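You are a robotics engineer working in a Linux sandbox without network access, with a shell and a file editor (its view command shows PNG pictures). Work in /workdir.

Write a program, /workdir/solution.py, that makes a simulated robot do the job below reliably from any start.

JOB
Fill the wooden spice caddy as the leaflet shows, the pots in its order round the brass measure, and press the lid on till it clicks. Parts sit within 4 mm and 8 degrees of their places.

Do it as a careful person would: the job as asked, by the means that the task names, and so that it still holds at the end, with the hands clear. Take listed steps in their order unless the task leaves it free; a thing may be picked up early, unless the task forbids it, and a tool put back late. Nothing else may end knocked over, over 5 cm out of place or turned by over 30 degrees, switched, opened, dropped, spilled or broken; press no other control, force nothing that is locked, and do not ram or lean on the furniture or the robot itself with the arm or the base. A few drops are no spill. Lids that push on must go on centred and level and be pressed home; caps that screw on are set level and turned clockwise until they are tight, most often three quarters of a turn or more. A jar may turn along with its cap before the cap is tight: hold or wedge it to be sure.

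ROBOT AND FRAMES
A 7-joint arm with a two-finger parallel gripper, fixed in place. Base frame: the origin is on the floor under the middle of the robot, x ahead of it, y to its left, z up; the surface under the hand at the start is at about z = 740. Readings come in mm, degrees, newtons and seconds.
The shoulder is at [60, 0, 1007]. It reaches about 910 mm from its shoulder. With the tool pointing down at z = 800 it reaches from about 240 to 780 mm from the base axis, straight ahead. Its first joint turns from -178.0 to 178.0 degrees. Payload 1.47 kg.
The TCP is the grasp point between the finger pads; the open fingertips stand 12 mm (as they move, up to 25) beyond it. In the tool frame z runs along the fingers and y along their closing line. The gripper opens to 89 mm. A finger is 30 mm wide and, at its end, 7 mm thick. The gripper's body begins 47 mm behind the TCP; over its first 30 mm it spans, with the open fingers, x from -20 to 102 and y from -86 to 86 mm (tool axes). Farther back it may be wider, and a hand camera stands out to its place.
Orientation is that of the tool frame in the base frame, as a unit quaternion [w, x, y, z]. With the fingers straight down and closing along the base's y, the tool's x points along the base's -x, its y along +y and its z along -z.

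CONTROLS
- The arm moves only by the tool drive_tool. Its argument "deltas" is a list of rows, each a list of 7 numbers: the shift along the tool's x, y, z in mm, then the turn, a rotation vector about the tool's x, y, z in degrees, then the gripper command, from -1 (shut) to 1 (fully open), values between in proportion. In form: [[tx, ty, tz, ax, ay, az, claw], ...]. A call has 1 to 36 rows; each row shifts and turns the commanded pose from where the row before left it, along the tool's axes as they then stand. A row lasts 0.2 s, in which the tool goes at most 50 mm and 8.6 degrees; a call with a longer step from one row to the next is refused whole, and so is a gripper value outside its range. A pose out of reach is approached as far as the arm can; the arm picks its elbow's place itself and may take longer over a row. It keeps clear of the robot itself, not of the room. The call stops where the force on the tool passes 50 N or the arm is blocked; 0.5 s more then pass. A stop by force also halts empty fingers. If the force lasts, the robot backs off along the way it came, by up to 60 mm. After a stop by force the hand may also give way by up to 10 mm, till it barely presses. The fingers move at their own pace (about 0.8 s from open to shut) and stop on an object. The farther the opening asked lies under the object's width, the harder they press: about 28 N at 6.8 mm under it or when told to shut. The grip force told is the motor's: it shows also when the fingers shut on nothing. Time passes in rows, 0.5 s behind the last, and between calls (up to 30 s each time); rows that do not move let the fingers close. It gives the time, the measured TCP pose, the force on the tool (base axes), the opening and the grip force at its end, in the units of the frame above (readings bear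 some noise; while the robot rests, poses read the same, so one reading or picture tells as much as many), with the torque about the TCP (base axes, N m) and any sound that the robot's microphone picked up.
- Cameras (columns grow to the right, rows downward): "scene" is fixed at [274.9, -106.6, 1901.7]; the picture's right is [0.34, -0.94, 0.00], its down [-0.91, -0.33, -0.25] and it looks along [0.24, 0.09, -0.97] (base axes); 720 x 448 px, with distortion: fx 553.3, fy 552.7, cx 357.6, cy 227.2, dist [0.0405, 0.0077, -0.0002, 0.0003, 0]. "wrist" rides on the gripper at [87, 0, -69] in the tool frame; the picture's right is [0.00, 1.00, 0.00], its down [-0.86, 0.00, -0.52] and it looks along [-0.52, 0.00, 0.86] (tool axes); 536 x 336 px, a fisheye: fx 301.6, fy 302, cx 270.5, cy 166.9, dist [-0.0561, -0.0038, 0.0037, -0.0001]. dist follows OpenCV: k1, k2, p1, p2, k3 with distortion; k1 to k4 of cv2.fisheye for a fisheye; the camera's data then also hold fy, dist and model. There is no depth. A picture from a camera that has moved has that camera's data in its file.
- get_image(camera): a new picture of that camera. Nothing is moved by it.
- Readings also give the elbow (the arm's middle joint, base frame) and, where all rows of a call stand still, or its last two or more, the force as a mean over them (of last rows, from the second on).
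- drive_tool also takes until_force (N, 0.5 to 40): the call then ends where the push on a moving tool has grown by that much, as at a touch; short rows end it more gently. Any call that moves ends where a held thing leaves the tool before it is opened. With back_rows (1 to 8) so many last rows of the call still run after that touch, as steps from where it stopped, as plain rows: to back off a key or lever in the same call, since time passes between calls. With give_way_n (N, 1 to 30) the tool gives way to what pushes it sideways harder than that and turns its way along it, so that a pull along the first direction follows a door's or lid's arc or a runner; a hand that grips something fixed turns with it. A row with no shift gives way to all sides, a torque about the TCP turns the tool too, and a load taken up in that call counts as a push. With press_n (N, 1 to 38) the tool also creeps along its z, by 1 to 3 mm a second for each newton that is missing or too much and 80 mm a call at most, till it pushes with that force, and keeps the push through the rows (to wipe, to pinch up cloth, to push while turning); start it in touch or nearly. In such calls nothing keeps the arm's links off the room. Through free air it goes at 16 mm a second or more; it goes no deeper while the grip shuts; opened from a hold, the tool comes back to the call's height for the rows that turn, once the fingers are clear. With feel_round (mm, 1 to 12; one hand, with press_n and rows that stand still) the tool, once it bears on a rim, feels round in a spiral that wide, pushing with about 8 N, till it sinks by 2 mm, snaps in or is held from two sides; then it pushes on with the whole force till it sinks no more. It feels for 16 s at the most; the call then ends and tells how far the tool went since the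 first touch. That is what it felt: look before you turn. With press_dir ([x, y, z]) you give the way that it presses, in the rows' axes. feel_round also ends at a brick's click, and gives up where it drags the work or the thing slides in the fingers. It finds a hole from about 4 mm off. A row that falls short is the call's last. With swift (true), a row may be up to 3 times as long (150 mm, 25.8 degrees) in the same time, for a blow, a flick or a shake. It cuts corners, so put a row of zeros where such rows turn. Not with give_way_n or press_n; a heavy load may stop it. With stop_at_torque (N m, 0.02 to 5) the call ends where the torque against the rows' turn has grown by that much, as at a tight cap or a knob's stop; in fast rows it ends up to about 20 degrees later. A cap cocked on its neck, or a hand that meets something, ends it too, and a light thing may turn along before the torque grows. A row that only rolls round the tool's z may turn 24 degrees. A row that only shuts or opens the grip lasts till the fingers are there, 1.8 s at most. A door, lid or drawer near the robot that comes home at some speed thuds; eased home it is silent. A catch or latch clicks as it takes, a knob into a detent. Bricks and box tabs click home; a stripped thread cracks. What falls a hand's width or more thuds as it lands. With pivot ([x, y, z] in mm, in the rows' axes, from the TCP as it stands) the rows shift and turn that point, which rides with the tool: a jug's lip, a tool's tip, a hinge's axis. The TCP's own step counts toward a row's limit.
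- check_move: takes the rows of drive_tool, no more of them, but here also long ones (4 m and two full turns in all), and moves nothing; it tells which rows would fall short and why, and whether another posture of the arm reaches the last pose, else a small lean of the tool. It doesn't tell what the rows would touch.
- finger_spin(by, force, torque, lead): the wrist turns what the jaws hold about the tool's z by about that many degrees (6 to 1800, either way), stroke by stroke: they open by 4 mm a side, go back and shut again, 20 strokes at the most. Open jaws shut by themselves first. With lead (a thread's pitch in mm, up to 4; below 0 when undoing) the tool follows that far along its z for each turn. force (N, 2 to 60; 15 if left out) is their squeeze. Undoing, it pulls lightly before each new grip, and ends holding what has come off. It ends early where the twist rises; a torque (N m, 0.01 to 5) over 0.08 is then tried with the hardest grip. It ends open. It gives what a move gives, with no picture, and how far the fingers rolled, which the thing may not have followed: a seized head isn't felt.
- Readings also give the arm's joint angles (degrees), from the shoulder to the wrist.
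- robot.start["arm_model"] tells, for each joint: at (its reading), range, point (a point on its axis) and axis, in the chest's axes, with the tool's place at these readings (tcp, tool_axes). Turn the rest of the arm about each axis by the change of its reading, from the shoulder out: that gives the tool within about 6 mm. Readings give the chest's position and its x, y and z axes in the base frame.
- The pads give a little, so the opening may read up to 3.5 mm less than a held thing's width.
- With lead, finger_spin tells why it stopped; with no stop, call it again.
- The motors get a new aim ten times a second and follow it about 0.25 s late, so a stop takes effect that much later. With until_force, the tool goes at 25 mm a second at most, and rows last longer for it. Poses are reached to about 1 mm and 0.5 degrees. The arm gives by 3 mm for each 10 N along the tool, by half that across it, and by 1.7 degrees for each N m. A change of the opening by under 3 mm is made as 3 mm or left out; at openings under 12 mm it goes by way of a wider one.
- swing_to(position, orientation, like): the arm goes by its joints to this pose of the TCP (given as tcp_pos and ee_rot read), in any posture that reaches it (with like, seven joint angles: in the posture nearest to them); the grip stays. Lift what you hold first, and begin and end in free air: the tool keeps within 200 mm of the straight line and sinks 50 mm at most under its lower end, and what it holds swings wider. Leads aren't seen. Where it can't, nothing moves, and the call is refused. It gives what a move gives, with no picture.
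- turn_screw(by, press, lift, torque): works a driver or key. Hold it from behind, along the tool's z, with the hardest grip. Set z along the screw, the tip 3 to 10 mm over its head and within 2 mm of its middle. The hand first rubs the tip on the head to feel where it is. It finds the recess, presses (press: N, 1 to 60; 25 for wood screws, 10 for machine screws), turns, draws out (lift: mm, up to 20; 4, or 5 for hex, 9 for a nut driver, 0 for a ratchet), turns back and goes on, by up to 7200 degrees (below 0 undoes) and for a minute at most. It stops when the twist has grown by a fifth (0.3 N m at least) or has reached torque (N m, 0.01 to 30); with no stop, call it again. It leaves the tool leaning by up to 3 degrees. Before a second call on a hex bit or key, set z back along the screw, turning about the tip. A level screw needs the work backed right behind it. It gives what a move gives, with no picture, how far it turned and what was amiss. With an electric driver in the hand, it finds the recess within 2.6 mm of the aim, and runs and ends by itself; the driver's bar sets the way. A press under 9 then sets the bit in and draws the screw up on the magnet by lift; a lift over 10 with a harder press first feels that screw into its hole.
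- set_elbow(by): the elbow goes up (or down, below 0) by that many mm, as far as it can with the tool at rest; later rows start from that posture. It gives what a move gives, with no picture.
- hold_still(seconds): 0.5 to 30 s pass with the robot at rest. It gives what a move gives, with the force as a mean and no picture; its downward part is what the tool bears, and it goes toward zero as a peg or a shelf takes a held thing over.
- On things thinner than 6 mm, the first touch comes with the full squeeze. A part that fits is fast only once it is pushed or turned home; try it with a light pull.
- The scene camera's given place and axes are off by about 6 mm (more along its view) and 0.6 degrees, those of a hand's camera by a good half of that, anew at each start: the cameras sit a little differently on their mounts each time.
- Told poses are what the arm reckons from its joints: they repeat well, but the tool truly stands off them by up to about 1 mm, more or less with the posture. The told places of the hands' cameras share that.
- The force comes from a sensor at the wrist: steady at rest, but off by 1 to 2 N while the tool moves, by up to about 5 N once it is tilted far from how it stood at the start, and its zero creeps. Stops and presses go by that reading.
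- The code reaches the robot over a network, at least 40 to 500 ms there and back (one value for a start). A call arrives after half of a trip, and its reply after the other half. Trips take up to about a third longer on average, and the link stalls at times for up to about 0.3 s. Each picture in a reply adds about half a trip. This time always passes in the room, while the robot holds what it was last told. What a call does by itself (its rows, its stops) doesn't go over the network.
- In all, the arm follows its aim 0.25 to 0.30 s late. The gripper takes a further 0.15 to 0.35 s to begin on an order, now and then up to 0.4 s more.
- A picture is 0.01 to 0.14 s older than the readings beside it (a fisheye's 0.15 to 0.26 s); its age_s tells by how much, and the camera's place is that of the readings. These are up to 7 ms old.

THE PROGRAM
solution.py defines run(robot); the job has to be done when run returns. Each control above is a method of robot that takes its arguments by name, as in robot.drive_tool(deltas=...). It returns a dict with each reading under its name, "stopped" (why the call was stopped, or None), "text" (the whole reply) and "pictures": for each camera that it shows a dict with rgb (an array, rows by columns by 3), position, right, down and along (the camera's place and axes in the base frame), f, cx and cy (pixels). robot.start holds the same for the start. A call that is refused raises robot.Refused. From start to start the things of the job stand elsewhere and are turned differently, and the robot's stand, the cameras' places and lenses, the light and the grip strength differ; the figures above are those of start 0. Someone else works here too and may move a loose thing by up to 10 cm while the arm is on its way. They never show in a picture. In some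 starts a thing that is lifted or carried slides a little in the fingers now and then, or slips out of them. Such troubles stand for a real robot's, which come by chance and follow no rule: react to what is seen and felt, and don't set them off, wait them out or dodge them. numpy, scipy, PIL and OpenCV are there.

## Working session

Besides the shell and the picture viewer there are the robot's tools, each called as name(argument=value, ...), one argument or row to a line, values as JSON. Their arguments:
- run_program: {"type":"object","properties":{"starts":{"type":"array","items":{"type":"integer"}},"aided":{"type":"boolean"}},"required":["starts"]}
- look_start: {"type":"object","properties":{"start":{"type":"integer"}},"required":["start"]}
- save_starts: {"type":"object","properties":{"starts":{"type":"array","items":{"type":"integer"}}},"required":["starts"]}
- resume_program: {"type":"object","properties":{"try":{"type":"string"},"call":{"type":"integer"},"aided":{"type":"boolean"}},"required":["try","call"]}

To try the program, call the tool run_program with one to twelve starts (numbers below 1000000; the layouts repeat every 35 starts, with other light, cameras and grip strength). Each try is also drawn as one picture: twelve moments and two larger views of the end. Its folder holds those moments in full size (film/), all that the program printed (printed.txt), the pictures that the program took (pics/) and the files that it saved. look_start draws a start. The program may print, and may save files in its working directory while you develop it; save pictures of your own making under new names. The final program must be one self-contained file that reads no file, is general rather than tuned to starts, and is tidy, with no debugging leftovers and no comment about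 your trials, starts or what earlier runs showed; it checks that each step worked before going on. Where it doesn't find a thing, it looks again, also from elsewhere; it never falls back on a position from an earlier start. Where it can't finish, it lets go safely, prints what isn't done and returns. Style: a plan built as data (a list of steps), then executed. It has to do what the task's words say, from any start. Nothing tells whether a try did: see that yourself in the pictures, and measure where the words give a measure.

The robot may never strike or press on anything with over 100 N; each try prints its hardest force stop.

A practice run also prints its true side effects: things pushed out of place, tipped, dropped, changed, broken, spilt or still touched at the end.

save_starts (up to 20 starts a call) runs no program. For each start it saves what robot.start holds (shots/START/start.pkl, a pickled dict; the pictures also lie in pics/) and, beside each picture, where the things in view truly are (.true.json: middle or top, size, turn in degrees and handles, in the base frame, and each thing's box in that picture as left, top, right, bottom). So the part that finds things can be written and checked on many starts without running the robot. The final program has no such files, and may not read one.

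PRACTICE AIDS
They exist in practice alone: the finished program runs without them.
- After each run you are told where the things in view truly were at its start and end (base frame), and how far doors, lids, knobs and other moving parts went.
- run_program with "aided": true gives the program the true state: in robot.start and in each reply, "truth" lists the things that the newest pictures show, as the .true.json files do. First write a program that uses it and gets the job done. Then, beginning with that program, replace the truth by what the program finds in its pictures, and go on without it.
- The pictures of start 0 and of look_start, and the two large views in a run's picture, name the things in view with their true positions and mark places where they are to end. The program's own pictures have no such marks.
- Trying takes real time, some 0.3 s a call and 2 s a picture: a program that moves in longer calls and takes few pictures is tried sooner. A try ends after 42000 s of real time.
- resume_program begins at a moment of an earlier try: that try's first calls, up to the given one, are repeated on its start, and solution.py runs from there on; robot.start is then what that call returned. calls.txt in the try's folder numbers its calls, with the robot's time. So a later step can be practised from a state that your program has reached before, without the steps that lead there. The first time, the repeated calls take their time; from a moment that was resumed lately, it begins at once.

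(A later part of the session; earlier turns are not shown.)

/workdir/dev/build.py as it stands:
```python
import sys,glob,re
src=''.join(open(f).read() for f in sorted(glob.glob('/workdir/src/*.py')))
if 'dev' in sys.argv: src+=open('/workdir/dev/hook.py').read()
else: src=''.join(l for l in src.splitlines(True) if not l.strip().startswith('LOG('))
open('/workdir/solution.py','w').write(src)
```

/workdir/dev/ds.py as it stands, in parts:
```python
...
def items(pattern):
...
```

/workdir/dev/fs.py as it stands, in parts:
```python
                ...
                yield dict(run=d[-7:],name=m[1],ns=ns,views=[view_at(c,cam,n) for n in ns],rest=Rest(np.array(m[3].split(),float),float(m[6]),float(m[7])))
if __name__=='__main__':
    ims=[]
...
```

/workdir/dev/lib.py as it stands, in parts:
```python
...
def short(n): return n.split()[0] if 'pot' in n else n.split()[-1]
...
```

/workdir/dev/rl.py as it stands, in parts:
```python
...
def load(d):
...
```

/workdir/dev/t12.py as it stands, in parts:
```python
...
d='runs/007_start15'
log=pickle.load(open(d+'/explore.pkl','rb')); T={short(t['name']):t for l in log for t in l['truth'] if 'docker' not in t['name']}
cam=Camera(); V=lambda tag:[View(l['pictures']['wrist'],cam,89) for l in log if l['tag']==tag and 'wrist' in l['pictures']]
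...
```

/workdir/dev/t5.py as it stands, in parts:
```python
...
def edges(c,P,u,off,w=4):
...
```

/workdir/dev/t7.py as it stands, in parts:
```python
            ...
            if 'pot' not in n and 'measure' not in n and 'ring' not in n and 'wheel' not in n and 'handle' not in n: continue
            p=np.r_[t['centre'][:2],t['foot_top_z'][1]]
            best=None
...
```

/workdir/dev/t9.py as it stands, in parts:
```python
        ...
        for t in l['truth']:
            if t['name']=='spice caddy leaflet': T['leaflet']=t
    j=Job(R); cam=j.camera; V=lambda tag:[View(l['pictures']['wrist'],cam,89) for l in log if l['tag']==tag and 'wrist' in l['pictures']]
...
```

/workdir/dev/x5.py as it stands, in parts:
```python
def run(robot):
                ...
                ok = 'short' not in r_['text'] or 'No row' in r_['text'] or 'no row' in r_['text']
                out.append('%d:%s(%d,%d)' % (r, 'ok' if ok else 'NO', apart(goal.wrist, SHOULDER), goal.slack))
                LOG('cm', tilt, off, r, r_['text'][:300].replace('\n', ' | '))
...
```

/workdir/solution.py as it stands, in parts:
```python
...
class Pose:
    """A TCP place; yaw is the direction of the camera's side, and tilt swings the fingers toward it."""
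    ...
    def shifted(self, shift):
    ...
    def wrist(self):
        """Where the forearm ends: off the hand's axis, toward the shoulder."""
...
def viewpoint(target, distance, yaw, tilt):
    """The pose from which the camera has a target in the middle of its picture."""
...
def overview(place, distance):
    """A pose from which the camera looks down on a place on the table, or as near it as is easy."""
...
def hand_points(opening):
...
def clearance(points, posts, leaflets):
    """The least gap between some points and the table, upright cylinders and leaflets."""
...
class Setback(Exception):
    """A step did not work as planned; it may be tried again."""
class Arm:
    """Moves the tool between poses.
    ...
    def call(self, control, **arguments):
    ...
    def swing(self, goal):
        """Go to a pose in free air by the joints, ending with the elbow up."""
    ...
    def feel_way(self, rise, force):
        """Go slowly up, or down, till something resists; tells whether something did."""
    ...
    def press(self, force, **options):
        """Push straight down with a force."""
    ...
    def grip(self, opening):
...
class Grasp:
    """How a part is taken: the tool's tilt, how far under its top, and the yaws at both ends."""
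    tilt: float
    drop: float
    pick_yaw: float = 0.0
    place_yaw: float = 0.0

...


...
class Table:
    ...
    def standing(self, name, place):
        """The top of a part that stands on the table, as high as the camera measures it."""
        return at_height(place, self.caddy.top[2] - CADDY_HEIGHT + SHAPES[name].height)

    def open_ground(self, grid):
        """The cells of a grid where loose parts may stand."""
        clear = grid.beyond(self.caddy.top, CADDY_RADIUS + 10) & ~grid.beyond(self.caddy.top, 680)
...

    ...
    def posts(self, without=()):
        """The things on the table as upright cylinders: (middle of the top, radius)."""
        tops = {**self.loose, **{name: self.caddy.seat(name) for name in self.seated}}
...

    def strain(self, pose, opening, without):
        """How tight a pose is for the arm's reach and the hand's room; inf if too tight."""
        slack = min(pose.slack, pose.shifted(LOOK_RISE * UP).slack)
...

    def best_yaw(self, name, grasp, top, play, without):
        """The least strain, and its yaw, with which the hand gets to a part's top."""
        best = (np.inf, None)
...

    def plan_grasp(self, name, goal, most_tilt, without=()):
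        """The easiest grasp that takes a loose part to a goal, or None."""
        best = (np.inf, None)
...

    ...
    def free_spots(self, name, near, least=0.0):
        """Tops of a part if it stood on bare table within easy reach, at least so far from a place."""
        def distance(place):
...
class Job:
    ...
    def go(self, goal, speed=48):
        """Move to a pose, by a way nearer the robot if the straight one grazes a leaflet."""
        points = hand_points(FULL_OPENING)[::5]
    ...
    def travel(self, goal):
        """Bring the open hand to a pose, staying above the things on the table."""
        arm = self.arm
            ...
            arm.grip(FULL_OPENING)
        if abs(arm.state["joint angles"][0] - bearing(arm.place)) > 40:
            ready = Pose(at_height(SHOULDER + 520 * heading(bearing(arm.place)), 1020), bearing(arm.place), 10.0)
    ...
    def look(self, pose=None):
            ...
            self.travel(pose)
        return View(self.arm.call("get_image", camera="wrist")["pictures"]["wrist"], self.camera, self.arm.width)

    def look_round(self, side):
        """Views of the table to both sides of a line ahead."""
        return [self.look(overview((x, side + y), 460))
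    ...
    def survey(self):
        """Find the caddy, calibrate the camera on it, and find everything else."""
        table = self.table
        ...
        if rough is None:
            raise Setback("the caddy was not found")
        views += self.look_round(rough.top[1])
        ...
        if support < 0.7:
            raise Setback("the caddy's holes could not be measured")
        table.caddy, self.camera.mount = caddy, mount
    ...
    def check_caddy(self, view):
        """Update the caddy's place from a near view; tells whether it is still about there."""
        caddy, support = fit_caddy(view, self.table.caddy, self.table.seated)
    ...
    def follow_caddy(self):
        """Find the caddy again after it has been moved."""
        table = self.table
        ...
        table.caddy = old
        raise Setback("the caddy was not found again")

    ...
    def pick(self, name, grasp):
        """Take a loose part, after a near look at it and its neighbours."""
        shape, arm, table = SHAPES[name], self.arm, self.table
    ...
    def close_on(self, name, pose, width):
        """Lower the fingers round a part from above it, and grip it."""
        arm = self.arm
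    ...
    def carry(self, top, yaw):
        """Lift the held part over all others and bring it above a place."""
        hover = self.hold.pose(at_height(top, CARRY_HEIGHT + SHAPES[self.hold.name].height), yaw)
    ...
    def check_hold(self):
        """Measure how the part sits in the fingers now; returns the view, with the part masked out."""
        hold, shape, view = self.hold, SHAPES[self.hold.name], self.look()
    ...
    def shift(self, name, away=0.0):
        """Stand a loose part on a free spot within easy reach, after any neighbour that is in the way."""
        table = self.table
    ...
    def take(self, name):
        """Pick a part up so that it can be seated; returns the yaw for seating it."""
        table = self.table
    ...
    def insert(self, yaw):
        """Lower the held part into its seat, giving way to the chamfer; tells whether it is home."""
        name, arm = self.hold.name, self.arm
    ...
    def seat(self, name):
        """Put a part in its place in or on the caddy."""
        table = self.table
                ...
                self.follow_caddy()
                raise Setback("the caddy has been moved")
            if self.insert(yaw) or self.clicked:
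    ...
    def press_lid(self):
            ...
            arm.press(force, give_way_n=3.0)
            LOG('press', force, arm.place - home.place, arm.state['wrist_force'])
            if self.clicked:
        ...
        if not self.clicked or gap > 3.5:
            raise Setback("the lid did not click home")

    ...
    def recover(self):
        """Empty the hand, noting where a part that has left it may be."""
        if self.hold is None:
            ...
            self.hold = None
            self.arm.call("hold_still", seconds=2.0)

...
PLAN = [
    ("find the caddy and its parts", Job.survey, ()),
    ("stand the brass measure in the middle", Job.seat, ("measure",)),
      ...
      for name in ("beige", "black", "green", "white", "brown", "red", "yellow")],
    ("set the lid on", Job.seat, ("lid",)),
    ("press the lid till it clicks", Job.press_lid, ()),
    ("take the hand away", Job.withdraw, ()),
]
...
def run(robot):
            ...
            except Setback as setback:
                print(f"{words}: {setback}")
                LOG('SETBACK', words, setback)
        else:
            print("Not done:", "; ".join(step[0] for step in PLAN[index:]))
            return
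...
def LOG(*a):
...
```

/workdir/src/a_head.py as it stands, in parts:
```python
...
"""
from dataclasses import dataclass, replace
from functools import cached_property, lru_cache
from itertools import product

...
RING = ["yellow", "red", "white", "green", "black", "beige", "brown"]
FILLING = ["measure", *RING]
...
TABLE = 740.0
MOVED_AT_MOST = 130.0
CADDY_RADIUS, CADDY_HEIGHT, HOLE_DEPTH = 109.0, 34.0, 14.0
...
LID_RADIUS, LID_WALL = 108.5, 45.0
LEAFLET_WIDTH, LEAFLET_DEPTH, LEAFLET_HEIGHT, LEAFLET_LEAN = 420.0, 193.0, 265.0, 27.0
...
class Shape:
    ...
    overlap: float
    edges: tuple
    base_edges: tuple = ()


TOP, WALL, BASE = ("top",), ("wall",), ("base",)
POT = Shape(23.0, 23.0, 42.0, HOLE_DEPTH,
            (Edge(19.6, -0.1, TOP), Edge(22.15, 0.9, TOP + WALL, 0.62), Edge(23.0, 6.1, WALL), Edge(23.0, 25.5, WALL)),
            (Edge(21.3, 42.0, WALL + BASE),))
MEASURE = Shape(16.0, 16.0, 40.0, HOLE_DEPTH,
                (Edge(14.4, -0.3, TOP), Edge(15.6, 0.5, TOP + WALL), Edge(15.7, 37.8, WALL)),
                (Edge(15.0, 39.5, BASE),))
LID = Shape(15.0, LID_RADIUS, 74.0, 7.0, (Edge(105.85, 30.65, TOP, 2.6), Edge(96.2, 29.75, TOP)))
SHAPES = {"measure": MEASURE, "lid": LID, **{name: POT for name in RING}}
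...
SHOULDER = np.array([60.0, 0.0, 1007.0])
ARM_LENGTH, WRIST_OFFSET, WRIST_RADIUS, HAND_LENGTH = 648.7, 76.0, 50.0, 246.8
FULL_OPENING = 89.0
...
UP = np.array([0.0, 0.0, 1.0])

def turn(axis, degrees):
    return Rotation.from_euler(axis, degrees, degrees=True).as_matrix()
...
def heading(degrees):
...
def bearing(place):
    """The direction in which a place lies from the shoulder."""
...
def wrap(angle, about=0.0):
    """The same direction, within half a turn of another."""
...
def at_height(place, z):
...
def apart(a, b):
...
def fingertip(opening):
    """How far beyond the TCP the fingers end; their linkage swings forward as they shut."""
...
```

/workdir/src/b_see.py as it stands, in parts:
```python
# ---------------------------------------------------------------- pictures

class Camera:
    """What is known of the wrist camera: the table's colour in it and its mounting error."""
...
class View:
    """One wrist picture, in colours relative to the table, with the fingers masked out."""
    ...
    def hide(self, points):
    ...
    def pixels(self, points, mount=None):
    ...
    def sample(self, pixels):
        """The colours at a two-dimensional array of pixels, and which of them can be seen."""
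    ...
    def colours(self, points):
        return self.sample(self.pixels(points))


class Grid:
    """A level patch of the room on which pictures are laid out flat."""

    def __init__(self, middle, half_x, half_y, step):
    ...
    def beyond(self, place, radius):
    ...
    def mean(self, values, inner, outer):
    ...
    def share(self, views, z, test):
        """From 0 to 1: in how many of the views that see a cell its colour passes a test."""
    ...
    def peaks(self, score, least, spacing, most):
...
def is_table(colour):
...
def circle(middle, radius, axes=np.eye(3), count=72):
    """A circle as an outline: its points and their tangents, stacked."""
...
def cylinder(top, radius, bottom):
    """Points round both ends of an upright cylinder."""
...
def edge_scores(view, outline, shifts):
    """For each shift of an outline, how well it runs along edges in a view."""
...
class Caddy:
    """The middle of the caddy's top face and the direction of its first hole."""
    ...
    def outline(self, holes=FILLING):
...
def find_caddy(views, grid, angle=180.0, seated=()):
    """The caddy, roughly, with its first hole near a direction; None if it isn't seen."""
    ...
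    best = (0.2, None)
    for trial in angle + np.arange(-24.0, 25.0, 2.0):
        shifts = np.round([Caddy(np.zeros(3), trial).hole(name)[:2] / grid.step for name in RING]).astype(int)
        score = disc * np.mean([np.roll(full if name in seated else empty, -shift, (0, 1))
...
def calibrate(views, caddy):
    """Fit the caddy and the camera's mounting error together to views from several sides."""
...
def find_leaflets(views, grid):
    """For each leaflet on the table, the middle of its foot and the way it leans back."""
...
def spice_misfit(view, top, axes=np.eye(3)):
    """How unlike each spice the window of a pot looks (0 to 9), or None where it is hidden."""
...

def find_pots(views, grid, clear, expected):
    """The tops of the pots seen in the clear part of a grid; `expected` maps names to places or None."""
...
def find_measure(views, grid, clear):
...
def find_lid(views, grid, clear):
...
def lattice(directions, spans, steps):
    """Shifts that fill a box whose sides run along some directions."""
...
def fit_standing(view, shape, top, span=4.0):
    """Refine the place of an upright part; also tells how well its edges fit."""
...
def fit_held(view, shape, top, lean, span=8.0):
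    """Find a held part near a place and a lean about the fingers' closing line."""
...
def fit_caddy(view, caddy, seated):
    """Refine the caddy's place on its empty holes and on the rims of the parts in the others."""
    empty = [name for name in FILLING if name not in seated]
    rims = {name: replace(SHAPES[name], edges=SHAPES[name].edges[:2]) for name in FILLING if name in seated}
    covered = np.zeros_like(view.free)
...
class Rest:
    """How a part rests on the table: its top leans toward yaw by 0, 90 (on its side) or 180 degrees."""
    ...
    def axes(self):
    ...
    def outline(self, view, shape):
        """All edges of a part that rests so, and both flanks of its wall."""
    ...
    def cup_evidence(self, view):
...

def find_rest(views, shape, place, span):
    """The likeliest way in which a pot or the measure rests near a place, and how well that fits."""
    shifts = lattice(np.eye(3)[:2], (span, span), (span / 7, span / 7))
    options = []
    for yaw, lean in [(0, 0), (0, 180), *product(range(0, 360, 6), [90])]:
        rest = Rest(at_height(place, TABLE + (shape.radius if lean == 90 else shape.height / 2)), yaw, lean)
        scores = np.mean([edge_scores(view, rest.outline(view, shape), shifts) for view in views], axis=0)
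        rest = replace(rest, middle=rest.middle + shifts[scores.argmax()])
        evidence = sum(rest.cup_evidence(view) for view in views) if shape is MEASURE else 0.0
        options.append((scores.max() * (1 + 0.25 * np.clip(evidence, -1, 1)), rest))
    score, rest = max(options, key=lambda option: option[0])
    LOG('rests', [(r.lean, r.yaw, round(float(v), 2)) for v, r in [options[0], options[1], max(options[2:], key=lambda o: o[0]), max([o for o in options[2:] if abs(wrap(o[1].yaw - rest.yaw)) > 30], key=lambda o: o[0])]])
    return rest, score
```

```bash
cd /workdir
python3 - <<'E'
p='/workdir/src/b_see.py'; s=open(p).read()
a=s.index('def find_rest(')
s=s[:a]+'''def find_rest(views, shape, place, span):
    """The likeliest way in which a pot or the measure rests near a place, and how well that fits."""
    views = sorted(views, key=lambda view: (not view.shows(place), apart(view.place, place)))
    views = [view for view in views[:3] if view.shows(place)] or views[:1]
    shifts = lattice(np.eye(3)[:2], (span, span), (span / 7, span / 7))
    options = []
    for yaw, lean in [(0, 0), (0, 180), *product(range(0, 360, 6), [90])]:
        rest = Rest(at_height(place, TABLE + (shape.radius if lean == 90 else shape.height / 2)), yaw, lean)
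        scores = np.mean([edge_scores(view, rest.outline(view, shape), shifts) for view in views], axis=0)
        rest = replace(rest, middle=rest.middle + shifts[scores.argmax()])
        evidence = sum(rest.cup_evidence(view) for view in views) if shape is MEASURE else 0.0
        options.append((rest, scores.max() * (1 + 0.12 * (lean == 0) + 0.25 * np.clip(evidence, -1, 1))))
    LOG('rests', place, [(r.lean, r.yaw, round(float(v), 2)) for r, v in [options[0], options[1], max(options[2:], key=lambda o: o[1])]])
    return max(options, key=lambda option: option[1])


'''
s=s.replace('''        return self.sample(self.pixels(points))

''','''        return self.sample(self.pixels(points))

    def shows(self, place):
        return self.colours(circle(place, 20.0)[None, :, 0])[1].mean() > 0.7

''',1)
s=s.replace('''    for trial in angle + np.arange(-24.0, 25.0, 2.0):
''','''    most = 180.0 if 0 < len(set(seated) & set(RING)) < len(RING) else 24.0
    for trial in angle + np.arange(-most, most + 1, 2.0):
''')
s=s.replace('''    edges: tuple
''','''    edges: tuple
''')
s=s.replace("    rims = {name: replace(SHAPES[name], edges=SHAPES[name].edges[:2]) for name in FILLING if name in seated}","    rims = {name: SHAPES[name].rim for name in FILLING if name in seated}")
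open(p,'w').write(s)

p='/workdir/src/a_head.py'; s=open(p).read()
s=s.replace('''    base_edges: tuple = ()

''','''    base_edges: tuple = ()

    @property
    def rim(self):
        """The same part with only the edges of its top, which nothing hides in the caddy."""
        return replace(self, edges=self.edges[:2])

''',1)
s=s.replace('''def turn(axis, degrees):''','''def title(name):
    return f"the {name} pot" if name in RING else f"the {name}"


def turn(axis, degrees):''')
open(p,'w').write(s)
E
cat > src/d_plan.py <<'E'
# ---------------------------------------------------------------- what stands where, and how to take it

ROOM = Grid((620.0, -100.0), 400, 750, 2.0)
CARRY_HEIGHT = TABLE + CADDY_HEIGHT - HOLE_DEPTH + POT.height + 16
LOOK_RISE = 70.0
PAD_BITE = 9.0
PICK_PLAY, PLACE_PLAY = 8.0, 3.0
BACK_TILT, FORWARD_TILT = -30.0, 55.0


def cheapest(options):
    return min(options, key=lambda option: option[0])


@dataclass(frozen=True)
class Grasp:
    """How a part is taken: the tool's tilt, how far under its top, and the yaws at both ends."""
    tilt: float
    drop: float
    pick_yaw: float = 0.0
    place_yaw: float = 0.0

    def pose(self, shape, top, yaw):
        fingers = Pose(top, yaw, self.tilt).axes[:, 2]
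        reach = fingertip(2 * shape.grip_radius) - PAD_BITE
        return Pose(top - self.drop * UP - reach * fingers, yaw, self.tilt)


@dataclass(frozen=True)
class Righting:
    """A move of a fallen part: the poses that take it and set it down, its width there, and its new spot."""
    pick: Pose
    down: Pose
    width: float
    spot: np.ndarray


class Table:
    """What has been seen on the table; `bare` tells where on the grid ROOM no foreign thing stands."""

    def __init__(self):
        self.caddy, self.leaflets, self.bare = None, [], None
        self.loose, self.last_seen, self.seated = {}, {}, []

    def standing(self, name, place):
        """The top of a part that stands on the table, as high as the camera measures it."""
        return at_height(place, self.caddy.top[2] - CADDY_HEIGHT + SHAPES[name].height)

    def forget(self, name, place):
        self.loose.pop(name, None)
        self.last_seen[name] = place

    def open_ground(self, grid):
        """The cells of a grid where loose parts may stand."""
        clear = grid.beyond(self.caddy.top, CADDY_RADIUS + 10) & ~grid.beyond(self.caddy.top, 680)
        for foot, angle in self.leaflets:
            back, side, _ = np.moveaxis((grid.points - foot) @ turn("z", angle), -1, 0)
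            clear &= (back < 0) | (abs(side) > LEAFLET_WIDTH / 2)
        return clear

    def notice(self, views, grid):
        """Note the upright loose parts that some views show on a grid; returns their names."""
        def within_range(name):
            return clear & ~grid.beyond(self.loose[name], MOVED_AT_MOST) if name in self.loose else clear

        clear, found = self.open_ground(grid), {}
        if "lid" not in self.seated:
            found["lid"] = find_lid(views, grid, within_range("lid") & grid.beyond(self.caddy.top, 200))
            if found["lid"] is not None:
                clear &= grid.beyond(found["lid"], LID_RADIUS + 10)
        pots = find_pots(views, grid, clear, {name: self.loose.get(name) for name in RING if name not in self.seated})
        for top in pots.values():
            clear &= grid.beyond(top, 30)
        if "measure" not in self.seated:
            found["measure"] = find_measure(views, grid, within_range("measure"))
        found = {name: self.standing(name, top) for name, top in {**found, **pots}.items() if top is not None}
        self.loose.update(found)
        return list(found)

    def chart(self, views):
        """Note the leaflets, the parts and the foreign things that views of the whole table show."""
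        self.leaflets = find_leaflets(views, ROOM)
        self.bare = ROOM.share(views, TABLE, is_table)
        self.notice(views, ROOM)
        for top, radius in self.posts():
            self.bare[~ROOM.beyond(top, radius + 20)] = 1.0

    def newcomers(self, name, views):
        """Places where something of a part's size has turned up that is no known thing."""
        shape = SHAPES[name]
        test = is_brass if shape is MEASURE else lambda colour: ~is_table(colour)
        blobs = ROOM.mean(ROOM.share(views, TABLE + shape.radius, test), 0, shape.radius)
        clear = self.open_ground(ROOM) & (ROOM.mean(self.bare, 0, shape.radius) > 0.6)
        for top, radius in self.posts((name,)):
            clear &= ROOM.beyond(top, radius + shape.radius - 8)
        blobs -= ROOM.mean(blobs, 2 * shape.radius, 3 * shape.radius)
        return [at_height(place, TABLE + shape.radius) for place, _ in ROOM.peaks(blobs * clear, 0.1, 40, 6)]

    def posts(self, without=()):
        """The things on the table as upright cylinders: (middle of the top, radius)."""
        tops = {**self.loose, **{name: self.caddy.seat(name) for name in self.seated}}
        posts = [(top, SHAPES[name].grip_radius) for name, top in tops.items() if name not in without]
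        if "lid" in tops and "lid" not in without:
            posts.append((tops["lid"] - (LID.height - LID_WALL) * UP, LID_RADIUS))
        return posts + [(self.caddy.top, CADDY_RADIUS)]

    def strain(self, pose, opening, without=()):
        """How tight a pose is for the arm's reach and the hand's room; inf if too tight."""
        slack = min(pose.slack, pose.shifted(LOOK_RISE * UP).slack)
        if (slack < 3 or abs(pose.yaw - bearing(pose.place)) > 160
                or apart(pose.place - HAND_LENGTH * pose.axes[:, 2], SHOULDER) < 170):
            return np.inf
        posts = self.posts(without)
        room = min(clearance(pose.place + hand_points(opening) @ pose.axes.T, posts, self.leaflets),
                   clearance(pose.wrist[None], posts, self.leaflets) - WRIST_RADIUS)
        return 3 * max(0, 8 - room) + max(0, 16 - slack) if room > 1.5 else np.inf

    def side_views(self, place):
        """Two poses from which the camera sees a place aslant, from different sides."""
        poses = [viewpoint(place, 240, bearing(place) + yaw, tilt)
                 for yaw, tilt in ((-45, -8), (45, -8), (-45, 10), (45, 10), (0, 62), (-30, 31), (30, 31), (0, 45))]
        return [pose for pose in poses if self.strain(pose, FULL_OPENING) == 0][:2] or [overview(place, 330)]

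    def best_yaw(self, name, grasp, top, play, without):
        """The least strain, and its yaw, with which the hand gets to a part's top."""
        shape, best = SHAPES[name], (np.inf, None)
        for offset in sorted(np.arange(-130.0, 131.0, 5.0), key=abs):
            if abs(offset) / 30 < best[0]:
                pose = grasp.pose(shape, top, bearing(top) + offset)
                strain = self.strain(pose, 2 * (shape.grip_radius + play), (name, *without))
                best = cheapest([best, (abs(offset) / 30 + strain, pose.yaw)])
        return best

    def plan_grasp(self, name, goal, most_tilt, without=()):
        """The easiest grasp that takes a loose part to a goal, or None."""
        best = (np.inf, None)
        for tilt, drop in product(np.arange(0.0, most_tilt + 1, 5), (9.0, 4.0)):
            grasp, cost = Grasp(tilt, drop), tilt / 2 + 9.0 - drop
            for top, play, end in ((self.loose[name], PICK_PLAY, "pick_yaw"), (goal, PLACE_PLAY, "place_yaw")):
                if cost < best[0]:
                    strain, yaw = self.best_yaw(name, grasp, top, play, without)
                    grasp, cost = replace(grasp, **{end: yaw}), cost + strain
            best = cheapest([best, (cost, grasp)])
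        return best[1]

    def plan_righting(self, name, rest):
        """The easiest move that turns a fallen part a quarter toward upright, or lays it where that can be done."""
        shape, lying = SHAPES[name], rest.lean == 90

        def reach_for(place, yaw, tilt, width):
            pose = Grasp(tilt, 21.5).pose(shape, self.standing(name, place), wrap(yaw, bearing(place)))
            return self.strain(pose, width + 2 * PICK_PLAY, (name,)) + abs(pose.yaw - bearing(place)) / 30, pose

        picks = []
        for side, tilt in product(range(0, 360, 90 if lying else 30), (BACK_TILT, -20, 0, 15, 30, 45)):
            turning = tilt < 0 and not (lying and side)
            width = shape.height if lying and side % 180 else 2 * shape.radius
            cost, pose = reach_for(rest.middle, rest.yaw + side, tilt, width)
            picks.append((cost + (tilt if turning else 30 + abs(tilt) + side % 180 / 9), pose, width, turning))
        pick_cost, pick, width, turning = cheapest(picks)
        best = (np.inf, None)
        for spot, offset in product(self.free_spots(name, rest.middle), range(-120, 121, 30)):
            down = Grasp(FORWARD_TILT if turning else pick.tilt, 18.0).pose(shape, spot, bearing(spot) + offset)
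            cost = apart(spot, rest.middle) / 50 + abs(offset) / 30 + self.strain(down, width + 2 * PLACE_PLAY, (name,))
            if not (turning and lying):
                toward = down.yaw + (rest.yaw - pick.yaw if lying else 0)
                cost += reach_for(spot, toward, BACK_TILT, 2 * shape.radius)[0]
            best = cheapest([best, (pick_cost + cost, Righting(pick, down, width, spot))])
        if best[1] is None:
            raise Setback(f"{title(name)} has fallen where it can't be reached")
        return best[1]

    def free_spots(self, name, near, least=0.0):
        """Tops of a part if it stood on bare table within easy reach, at least so far from a place."""
        def distance(place):
            return np.linalg.norm(ROOM.points[..., :2] - place[:2], axis=-1)

        radius = SHAPES[name].radius
        gap = np.minimum(np.min([distance(top) - size for top, size in self.posts((name,))], axis=0) - radius, 60)
        free = ((ROOM.mean(self.bare, 0, radius + 25) > 0.85) & (gap > 12) & (distance(near) >= least)
                & (distance(SHOULDER) > 330) & (distance(SHOULDER) < 660))
        spots = ROOM.peaks(np.where(free, 8 * gap - distance(near), -np.inf), -np.inf, 70, 16)
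        if not spots:
            raise Setback(f"there is no free spot for {title(name)}")
        return [self.standing(name, place) for place, _ in spots]


E
cat > src/e_job.py <<'E'
# ---------------------------------------------------------------- doing the job

@dataclass(frozen=True)
class Hold:
    """A part in the fingers: its width, its top in the tool frame, and the tool's tilt for setting it down."""
    name: str
    width: float
    top: np.ndarray
    tilt: float

    def pose(self, top, yaw):
        """The tool's pose in which the part has its top at a place."""
        return Pose(top - Pose(top, yaw, self.tilt).axes @ self.top, yaw, self.tilt)


class Job:
    def __init__(self, robot):
        self.arm, self.camera, self.table = Arm(robot), Camera(), Table()
        self.hold = None

    # ------------------------------------------------------------ getting about

    def go(self, goal, speed=48):
        """Move to a pose, by a way nearer the robot if the straight one grazes a leaflet."""
        points = hand_points(FULL_OPENING)[::5]

        def room(pose):
            body = pose.place + points @ pose.axes.T
            if self.hold:
                top, shape = pose.place + pose.axes @ self.hold.top, SHAPES[self.hold.name]
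                body = np.concatenate([body, cylinder(top, shape.radius, top[2] - shape.height)])
            return min(clearance(body, [], self.table.leaflets), pose.slack + 10)

        start = self.arm.pose
        rooms = [room(start.toward(goal, share)) for share in np.linspace(0, 1, 15)]
        if min(rooms) < min(15, rooms[0], rooms[-1]) - 1:
            for pose in (start, goal):
                self.arm.move(pose.shifted([np.clip(420 - pose.place[0], -100, 0), 0, 0]), speed)
        self.arm.move(goal, speed)

    def travel(self, goal):
        """Bring the open hand to a pose, staying above the things on the table."""
        arm = self.arm
        if arm.pose.place[2] < TABLE + 110:
            arm.move(arm.pose.at_height(TABLE + 120), 20)
        if arm.opening < FULL_OPENING:
            arm.grip(FULL_OPENING)
        if abs(arm.state["joint angles"][0] - bearing(arm.place)) > 40:
            ready = Pose(at_height(SHOULDER + 520 * heading(bearing(arm.place)), 1020), bearing(arm.place), 10.0)
            self.go(ready)
            arm.swing(ready)
        self.go(goal)

    # ------------------------------------------------------------ looking

    def look(self, pose=None):
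        if pose is not None:
            self.travel(pose)
        return View(self.arm.call("get_image", camera="wrist")["pictures"]["wrist"], self.camera, self.arm.width)

    def look_over(self, place, distance):
        """Two views down on a place, from side by side."""
        return [self.look(overview(place + shift, distance)) for shift in ((-60, 60, 0), (-60, -60, 0))]

    def look_round(self, side):
        """Views of the table to both sides of a line ahead."""
        return [self.look(overview((x, side + y), 460))
                for x, y in ((680, 290), (420, 230), (380, -50), (580, -230))]

    def survey(self):
        """Find the caddy, calibrate the camera on it, and find everything else."""
        table = self.table
        self.arm.swing(overview((620, 0), 520))
        views = [self.look()]
        rough = find_caddy(views, ROOM)
        for place in ((500, -300), (500, 300), (420, 0)):
            if rough is None:
                views.append(self.look(overview(place, 460)))
                rough = find_caddy(views, ROOM)
        if rough is None:
            raise Setback("the caddy was not found")
        views += self.look_round(rough.top[1])
        near = [self.look(viewpoint(rough.top, distance, bearing(rough.top) + yaw, tilt))
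                for distance, yaw, tilt in ((330, 0, 25), (180, -80, 0), (190, 0, 15), (220, 80, 0))]
        caddy, mount, support = calibrate(near + views[-2:], rough)
        LOG('calib', caddy, mount, support)
        if support < 0.7:
            raise Setback("the caddy's holes could not be measured")
        table.caddy, self.camera.mount = caddy, mount
        table.chart([View(view.lens, self.camera, FULL_OPENING) for view in views + near[:1]])
        LOG('loose', table.loose, table.leaflets)

    def check_caddy(self, view):
        """Update the caddy's place from a near view; tells whether it is still about there."""
        caddy, support = fit_caddy(view, self.table.caddy, self.table.seated)
        LOG('caddy', caddy.top - self.table.caddy.top, caddy.angle - self.table.caddy.angle, support)
        if support > 0.5:
            self.table.caddy = caddy
        return support > 0.5

    def follow_caddy(self):
        """Find the caddy again after it has been moved."""
        table = self.table
        old = table.caddy
        rough = find_caddy(self.look_over(old.top, 380), Grid(old.top, 300, 300, 2.0), old.angle, table.seated)
        if rough is not None:
            table.caddy = Caddy(at_height(rough.top, old.top[2]), rough.angle)
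            if self.check_caddy(self.look(viewpoint(rough.top, 220, bearing(rough.top), 10))):
                return
        table.caddy = old
        raise Setback("the caddy was not found again")

    def sits(self, name, views):
        """Whether a part is in its seat, by the views given or else by further ones."""
        seat = self.table.caddy.seat(name)
        for view in chain(views, map(self.look, self.table.side_views(seat))):
            top, support = fit_standing(view, SHAPES[name].rim, seat)
            LOG('after', name, top - seat, support)
            if support > 0.45 and apart(top, seat) < 3.5 and not wrong_spice(name, view, top):
                return True
        return False

    def identify(self, name, views, grid):
        """How a part rests, if the views and a closer look show it; an upright one is noted."""
        table, shape = self.table, SHAPES[name]
        if shape is LID:
            return Rest(table.loose[name], 0, 0) if name in table.notice(views, grid) else None
        places = [table.loose.pop(name) - shape.height / 2 * UP] if name in table.notice(views, grid) else []
        places += [place for place in table.newcomers(name, views) if all(apart(place, p) > 12 for p in places)]
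        for rest, score in sorted((find_rest(views, shape, place, 14) for place in places), key=lambda fit: -fit[1]):
            if score > 0.3:
                near = [self.look(pose) for pose in table.side_views(rest.middle)]
                rest, score = find_rest(near, shape, rest.middle, 4)
                LOG('found', name, rest, score)
                if score > 0.33 and (rest.lean or name in table.notice(near, Grid(rest.middle, 40, 40, 1.0))):
                    return rest
        return None

    def search(self, name):
        """Find a part where it was last seen, or else anywhere, and stand it up if it has fallen."""
        table = self.table
        for _ in range(6):
            place = table.last_seen.get(name, table.caddy.top)
            views = self.look_over(place, 330)
            rest = (self.identify(name, views, Grid(place, 250, 250, 2.0))
                    or self.identify(name, views + self.look_round(table.caddy.top[1]), ROOM))
            if rest is None:
                raise Setback(f"{title(name)} was not found")
            if not rest.lean:
                return
            self.right(name, rest)
        raise Setback(f"{title(name)} could not be stood up")

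    # ------------------------------------------------------------ handling

    @property
    def gripping(self):
        return abs(self.arm.width - self.hold.width) < 3

    def close_on(self, name, pose, width):
        """Lower the fingers round a part from above it, and grip it."""
        arm = self.arm
        arm.opening = width + 2 * PICK_PLAY
        arm.move(pose.shifted(45 * UP))
        if arm.feel_way(-45, 6):
            raise Setback(f"the fingers met something on the way to {title(name)}")
        arm.grip(0.0)
        if abs(arm.width - width) >= 3:
            arm.grip(width + 2 * PICK_PLAY)
            raise Setback(f"the fingers missed {title(name)}")

    def pick(self, name, grasp):
        """Take a loose part, after a near look at it and its neighbours."""
        shape, table = SHAPES[name], self.table
        expected, width = table.loose[name], 2 * shape.grip_radius
        view = self.look(grasp.pose(shape, expected, grasp.pick_yaw).shifted(LOOK_RISE * UP))
        half = MOVED_AT_MOST + shape.radius
        seen = name in table.notice([view], Grid(expected, half, half, 2.0 if shape is LID else 1.0))
        top, support = fit_standing(view, shape, table.loose[name])
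        LOG('spot', name, seen, expected, top, support)
        if support < (0.45 if seen else 0.55):
            table.forget(name, expected)
            raise Setback(f"{title(name)} is not where it was seen")
        table.loose[name] = top
        pose = grasp.pose(shape, top, grasp.pick_yaw)
        if apart(top, expected) > 12 or table.strain(pose, width + 2 * PICK_PLAY, (name,)) == np.inf:
            raise Setback(f"{title(name)} stands differently than planned for")
        self.close_on(name, pose, width)
        view = self.look()
        top, support = fit_standing(view, shape, top)
        LOG('gripped', name, self.arm.width, top, support)
        table.forget(name, top)
        if support < 0.42 or wrong_spice(name, view, top):
            self.arm.grip(width + 2 * PICK_PLAY)
            raise Setback(f"what the fingers hold does not look like {title(name)}")
        self.hold = Hold(name, width, (top - view.tcp) @ view.tool_axes, grasp.tilt)

    def carry(self, top, yaw):
        """Lift the held part over all others and bring it above a place."""
        hover = self.hold.pose(at_height(top, CARRY_HEIGHT + SHAPES[self.hold.name].height), yaw)
        if self.arm.pose.place[2] < hover.place[2] - 3:
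            self.arm.move(self.arm.pose.at_height(hover.place[2]), 20)
        self.go(hover, 35)

    def check_hold(self):
        """Measure how the part sits in the fingers now; returns the view, with the part masked out."""
        hold, shape, view = self.hold, SHAPES[self.hold.name], self.look()
        expected, lean = view.tcp + view.tool_axes @ hold.top, hold.tilt - self.arm.pose.tilt
        top, lean, support = fit_held(view, shape, expected, -lean)
        LOG('held', hold.name, (top - expected) @ view.tool_axes, lean, support)
        if support < 0.4 or not self.gripping:
            raise Setback(f"{title(hold.name)} has slipped")
        tilt = self.arm.pose.tilt - lean
        if np.linalg.norm(top - expected) > 2 or abs(tilt - hold.tilt) > 1.5:
            self.hold = replace(hold, top=(top - view.tcp) @ view.tool_axes, tilt=tilt)
        view.hide(cylinder(top, shape.grip_radius + 1, top[2] - (30 if shape is LID else shape.height)))
        return view

    def release(self):
        arm = self.arm
        arm.grip(self.hold.width + 2 * PLACE_PLAY)
        self.hold = None
        arm.move(arm.pose.shifted(LOOK_RISE * UP), 20)
        arm.grip(FULL_OPENING)

    def put_down(self, top, yaw):
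        """Set the held part on the table."""
        name, arm = self.hold.name, self.arm
        self.carry(top, yaw)
        down = self.hold.pose(top, yaw)
        arm.feel_way(down.place[2] - arm.pose.place[2] - 10, 4)
        LOG('down', name, arm.place - down.place)
        if arm.place[2] > down.place[2] + 20 or not self.gripping:
            raise Setback(f"{title(name)} did not come down on the table")
        self.table.loose[name] = top
        self.release()

    def put_aside(self):
        spot = self.table.free_spots(self.hold.name, self.arm.place)[0]
        self.put_down(spot, bearing(spot))

    def shift(self, name, away=0.0):
        """Stand a loose part on a free spot within easy reach, after any neighbour that is in the way."""
        table = self.table
        goals = table.free_spots(name, table.loose[name], away)[:4]
        for goal in goals:
            grasp = table.plan_grasp(name, goal, 65)
            if grasp is not None:
                LOG('shift', name, goal, grasp)
                self.pick(name, grasp)
                self.put_down(goal, grasp.place_yaw)
                return
        for other in sorted(table.loose, key=lambda other: apart(table.loose[other], table.loose[name]))[1:5]:
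            if not away and any(table.plan_grasp(name, goal, 65, (other,)) for goal in goals):
                self.shift(other, 100.0)
                return
        raise Setback(f"{title(name)} can't be reached")

    def right(self, name, rest):
        """Turn a fallen part a quarter toward upright, or lay it where that can be done."""
        self.table.forget(name, rest.middle)
        move = self.table.plan_righting(name, rest)
        LOG('right', name, rest, move)
        self.travel(move.pick.at_height(TABLE + 120))
        self.close_on(name, move.pick, move.width)
        self.hold = Hold(name, move.width, (move.spot - move.down.place) @ move.down.axes, move.down.tilt)
        self.put_down(move.spot, move.down.yaw)
        self.table.forget(name, move.spot)

    def take(self, name):
        """Pick a part up so that it can be seated; returns the yaw for seating it."""
        table = self.table
        for most_tilt in (20, 30, 30, 30):
            grasp = table.plan_grasp(name, table.caddy.seat(name), most_tilt)
            LOG('grasp', name, grasp)
            if grasp is not None:
                self.pick(name, grasp)
                return grasp.place_yaw
            self.shift(name)
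        raise Setback(f"no grasp takes {title(name)} to its place")

    def insert(self, yaw):
        """Lower the held part into its seat, giving way to the chamfer; tells whether it is home."""
        name, arm = self.hold.name, self.arm
        overlap = SHAPES[name].overlap
        home = self.hold.pose(self.table.caddy.seat(name), yaw)

        def gap():
            return arm.place[2] - home.place[2]

        arm.move(home.shifted((overlap + 8) * UP), 15)
        arm.feel_way(-overlap - 12, 4)
        LOG('insert', name, arm.place - home.place)
        for _ in range(2):
            if gap() > 1.8 and self.gripping:
                arm.press(8, give_way_n=1.0)
                LOG('eased', arm.place - home.place)
        return self.gripping and (gap() < 2.5 or name == "lid" and self.clicked)

    @property
    def clicked(self):
        return any(word in sound for sound in self.arm.sounds for word in ("snap", "click"))

    # ------------------------------------------------------------ the steps

    def seat(self, name):
        """Put a part in its place in or on the caddy."""
        table = self.table
        for missing in [other for other in table.last_seen if other not in (*table.loose, *table.seated)]:
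            if apart(table.last_seen[missing], table.caddy.seat(missing)) < 40 and self.sits(missing, []):
                table.seated.append(missing)
            else:
                self.search(missing)
        if name in table.seated:
            return
        if name not in table.loose:
            self.search(name)
        yaw = self.take(name)
        self.arm.sounds.clear()
        for _ in range(3):
            self.carry(table.caddy.seat(name), yaw)
            if not self.check_caddy(self.check_hold()):
                self.put_aside()
                self.follow_caddy()
                raise Setback("the caddy has been moved")
            if self.insert(yaw):
                break
        else:
            raise Setback(f"{title(name)} does not go home")
        table.forget(name, table.caddy.seat(name))
        self.release()
        if not self.sits(name, [self.look()]):
            raise Setback(f"{title(name)} is not in its place")
        table.seated.append(name)

    def check_filling(self):
        """See that the measure and all pots are still in their places, and put back any that is not."""
        table = self.table
        views = [self.look(viewpoint(table.caddy.top, 260, bearing(table.caddy.top), 12))]
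        if not self.check_caddy(views[0]):
            self.follow_caddy()
        for name in FILLING:
            if name in table.seated and not self.sits(name, views):
                table.seated.remove(name)
            self.seat(name)

    def press_lid(self):
        """Press on the knob with the shut fingertips till the lid clicks; one that sits askew is set anew."""
        arm, table = self.arm, self.table
        self.seat("lid")
        home = Pose(table.caddy.seat("lid") + fingertip(0.0) * UP, arm.pose.yaw)
        self.travel(home.shifted(45 * UP))
        arm.grip(0.0)
        arm.move(home.shifted(15 * UP))
        arm.feel_way(-22, 4)
        for force in (20, 30, 38):
            arm.press(force, give_way_n=3.0)
            LOG('press', force, arm.place - home.place, arm.state['wrist_force'])
            if self.clicked:
                break
        gap = arm.place[2] - home.place[2]
        arm.move(home.shifted(60 * UP), 20)
        if not self.clicked:
            table.seated.remove("lid")
            table.loose["lid"] = table.caddy.seat("lid") + max(gap, 0) * UP
            raise Setback("the lid did not click home")

    def withdraw(self):
        self.travel(overview(self.table.caddy.top - (80, 0, 0), 380))

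    # ------------------------------------------------------------ after a setback

    def recover(self):
        """Empty the hand, noting where a part that has left it may be."""
        if self.hold is None:
            return
        name = self.hold.name
        if self.gripping:
            self.put_aside()
            self.table.forget(name, self.table.loose[name])
        else:
            self.table.forget(name, self.arm.place)
            self.hold = None
            self.arm.call("hold_still", seconds=2.0)

    def give_up(self):
        """Let go of anything held once it rests on something, and lift the hand clear."""
        arm = self.arm
        with suppress(Setback):
            self.recover()
        with suppress(Setback):
            if self.hold:
                arm.feel_way(TABLE + 25 - arm.place[2], 4)
                self.release()
            self.travel(arm.pose.at_height(max(arm.place[2], TABLE + 160)))


# ---------------------------------------------------------------- the plan

PLAN = [
    ("find the caddy and its parts", Job.survey, ()),
    *[(f"seat {title(name)}", Job.seat, (name,))
      for name in ("measure", "beige", "black", "green", "white", "brown", "red", "yellow")],
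    ("check the filling", Job.check_filling, ()),
    ("set the lid on", Job.seat, ("lid",)),
    ("press the lid till it clicks", Job.press_lid, ()),
    ("take the hand away", Job.withdraw, ()),
]
ATTEMPTS = 6


def run(robot):
    job = Job(robot)
    for index, (words, action, arguments) in enumerate(PLAN):
        for _ in range(ATTEMPTS):
            try:
                job.recover()
                action(job, *arguments)
                break
            except Setback as setback:
                print(f"{words}: {setback}")
                LOG('SETBACK', words, setback)
        else:
            job.give_up()
            print("Not done:", "; ".join(step[0] for step in PLAN[index:]))
            return
    print("The caddy is filled and its lid has clicked home.")
E
python3 - <<'E'
p='/workdir/src/a_head.py'; s=open(p).read()
s=s.replace('from dataclasses import','from contextlib import suppress\nfrom dataclasses import').replace('from itertools import product','from itertools import chain, product')
open(p,'w').write(s)
p='/workdir/src/b_see.py'; s=open(p).read()
s=s.replace('''def find_pots(''','''def wrong_spice(name, view, top):
    """Whether a pot's window clearly shows another spice than the one named."""
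    misfit = spice_misfit(view, top) if name in RING else None
    LOG('spice', name, misfit)
    return bool(misfit) and misfit[name] > min(misfit.values()) + 2


def find_pots(''')
open(p,'w').write(s)
E
python3 dev/build.py dev; python3 -c "
import ast;ast.parse(open('solution.py').read())"; cat > dev/t11.py <<'E'
from lib import *
import json
LF={}
for d in glob.glob('/workdir/runs/007_*'):
    for l in pickle.load(open(d+'/explore.pkl','rb')):
        for t in l['truth']:
            if t['name']=='spice caddy leaflet': LF[int(d.split('start')[1])]=t
LF[22]={'centre':[930,-146],'yaw':-90}
def layout(s):
    T={}
    for c in('scene','wrist'):
        for t in json.load(open(f'/workdir/shots/{s}/pics/000_{c}.true.json'))['things']:
            T[short(t['name'])]=t
            if t['name']=='spice caddy leaflet': LF[s]=t
    j=Table()
    j.caddy=Caddy(np.r_[T['caddy']['centre'][:2],774.],180+(T['caddy']['yaw']+90+25.7)%(360/7)-25.7)
    j.loose={n:np.r_[T[n]['centre'][:2],T[n]['foot_top_z'][1]] for n in SHAPES}
    j.leaflets=[(np.array([LF[s]['centre'][0]-96.5,LF[s]['centre'][1],740]),LF[s]['yaw']+90)] if s in LF else [(np.array([max(787,j.caddy.top[0]+129),j.caddy.top[1]-20,740]),0)]
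    j.bare=((ROOM.points[...,0]>290)&(ROOM.points[...,1]<330)).astype(float)
    return j
class Dry(Job):
    def __init__(s,t): s.table=t; s.o=[]
    def pick(s,name,g): s.o.append('%s(%d,%d)'%(name,g.tilt,g.pick_yaw-bearing(s.table.loose[name]))) if g.tilt>10 else 0; s.n=name; del s.table.loose[name]
    def put_down(s,top,yaw): s.table.loose[s.n]=top; s.o.append('>')
if __name__=='__main__':
  for s in map(int,sys.argv[1:]) if sys.argv[1:] else range(35):
    j=layout(s); t0=time.time(); d=Dry(j)
    for n in('measure','beige','black','green','white','brown','red','yellow','lid'):
        try: d.take(n)
        except Setback as e: d.o.append('FAIL '+str(e)); j.loose.pop(n,0)
        j.seated.append(n)
    print(s,'' if s in LF else '?',*d.o,round(time.time()-t0,1))
E
cd dev; timeout 550 python3 t11.py
```

```text
0 ? yellow(20,0) 0.5
1  green(20,0) white(65,-30) > 1.2
2 ? green(20,-25) 0.3
3  white(40,0) > lid(15,0) 1.1
4 ? white(35,-40) > 1.4
5 ? white(30,0) > 0.9
6 ? brown(35,0) > 0.7
7  white(30,0) > lid(45,0) > 1.4
8 ? white(15,0) 0.2
9  white(35,-25) > lid(30,0) > 1.4
10  white(30,0) > 0.9
11  black(20,0) green(15,0) lid(20,0) 0.7
12 ? green(30,0) > 0.7
13 ? white(50,0) > 0.7
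14 ? lid(35,0) > 1.0
15  green(20,0) lid(55,0) > 1.0
16  yellow(60,-45) > 1.1
17 ? white(35,-20) > 0.6
18 ? brown(45,-35) > 0.8
19  green(30,0) > lid(40,0) > 1.1
20 ? brown(65,-30) > 1.1
21  beige(15,0) green(15,0) white(15,0) lid(55,0) > 1.0
22  green(50,-25) > 1.1
23 ? white(15,0) brown(15,0) 0.4
24 ? green(20,0) lid(25,0) > 0.9
25  white(20,0) 0.4
26 ? brown(20,0) 0.3
27  green(15,0) yellow(35,0) > 0.9
28 ? beige(25,-10) > 0.8
29 ? brown(60,-25) > 1.2
30 ? black(30,0) > yellow(15,0) 0.8
31  white(30,0) > 0.6
32 ? green(35,0) > 0.6
33 ? white(15,-10) 0.2
34 ? white(40,0) > 0.6
```

```bash
cd /workdir; python3 - <<'E'
p='/workdir/src/e_job.py'; s=open(p).read()
s=s.replace('''        spot = self.table.free_spots(self.hold.name, self.arm.place)[0]
        self.put_down(spot, bearing(spot))
''','''        hold, options = self.hold, []
        for spot, offset in product(self.table.free_spots(hold.name, self.arm.place), (0, -45, 45)):
            pose = hold.pose(spot, bearing(spot) + offset)
            options.append((self.table.strain(pose, hold.width + 2 * PLACE_PLAY, (hold.name,)), spot, pose.yaw))
        self.put_down(*cheapest(options)[1:])
''')
open(p,'w').write(s)
E
python3 dev/build.py dev
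```

```text
(no output)
```

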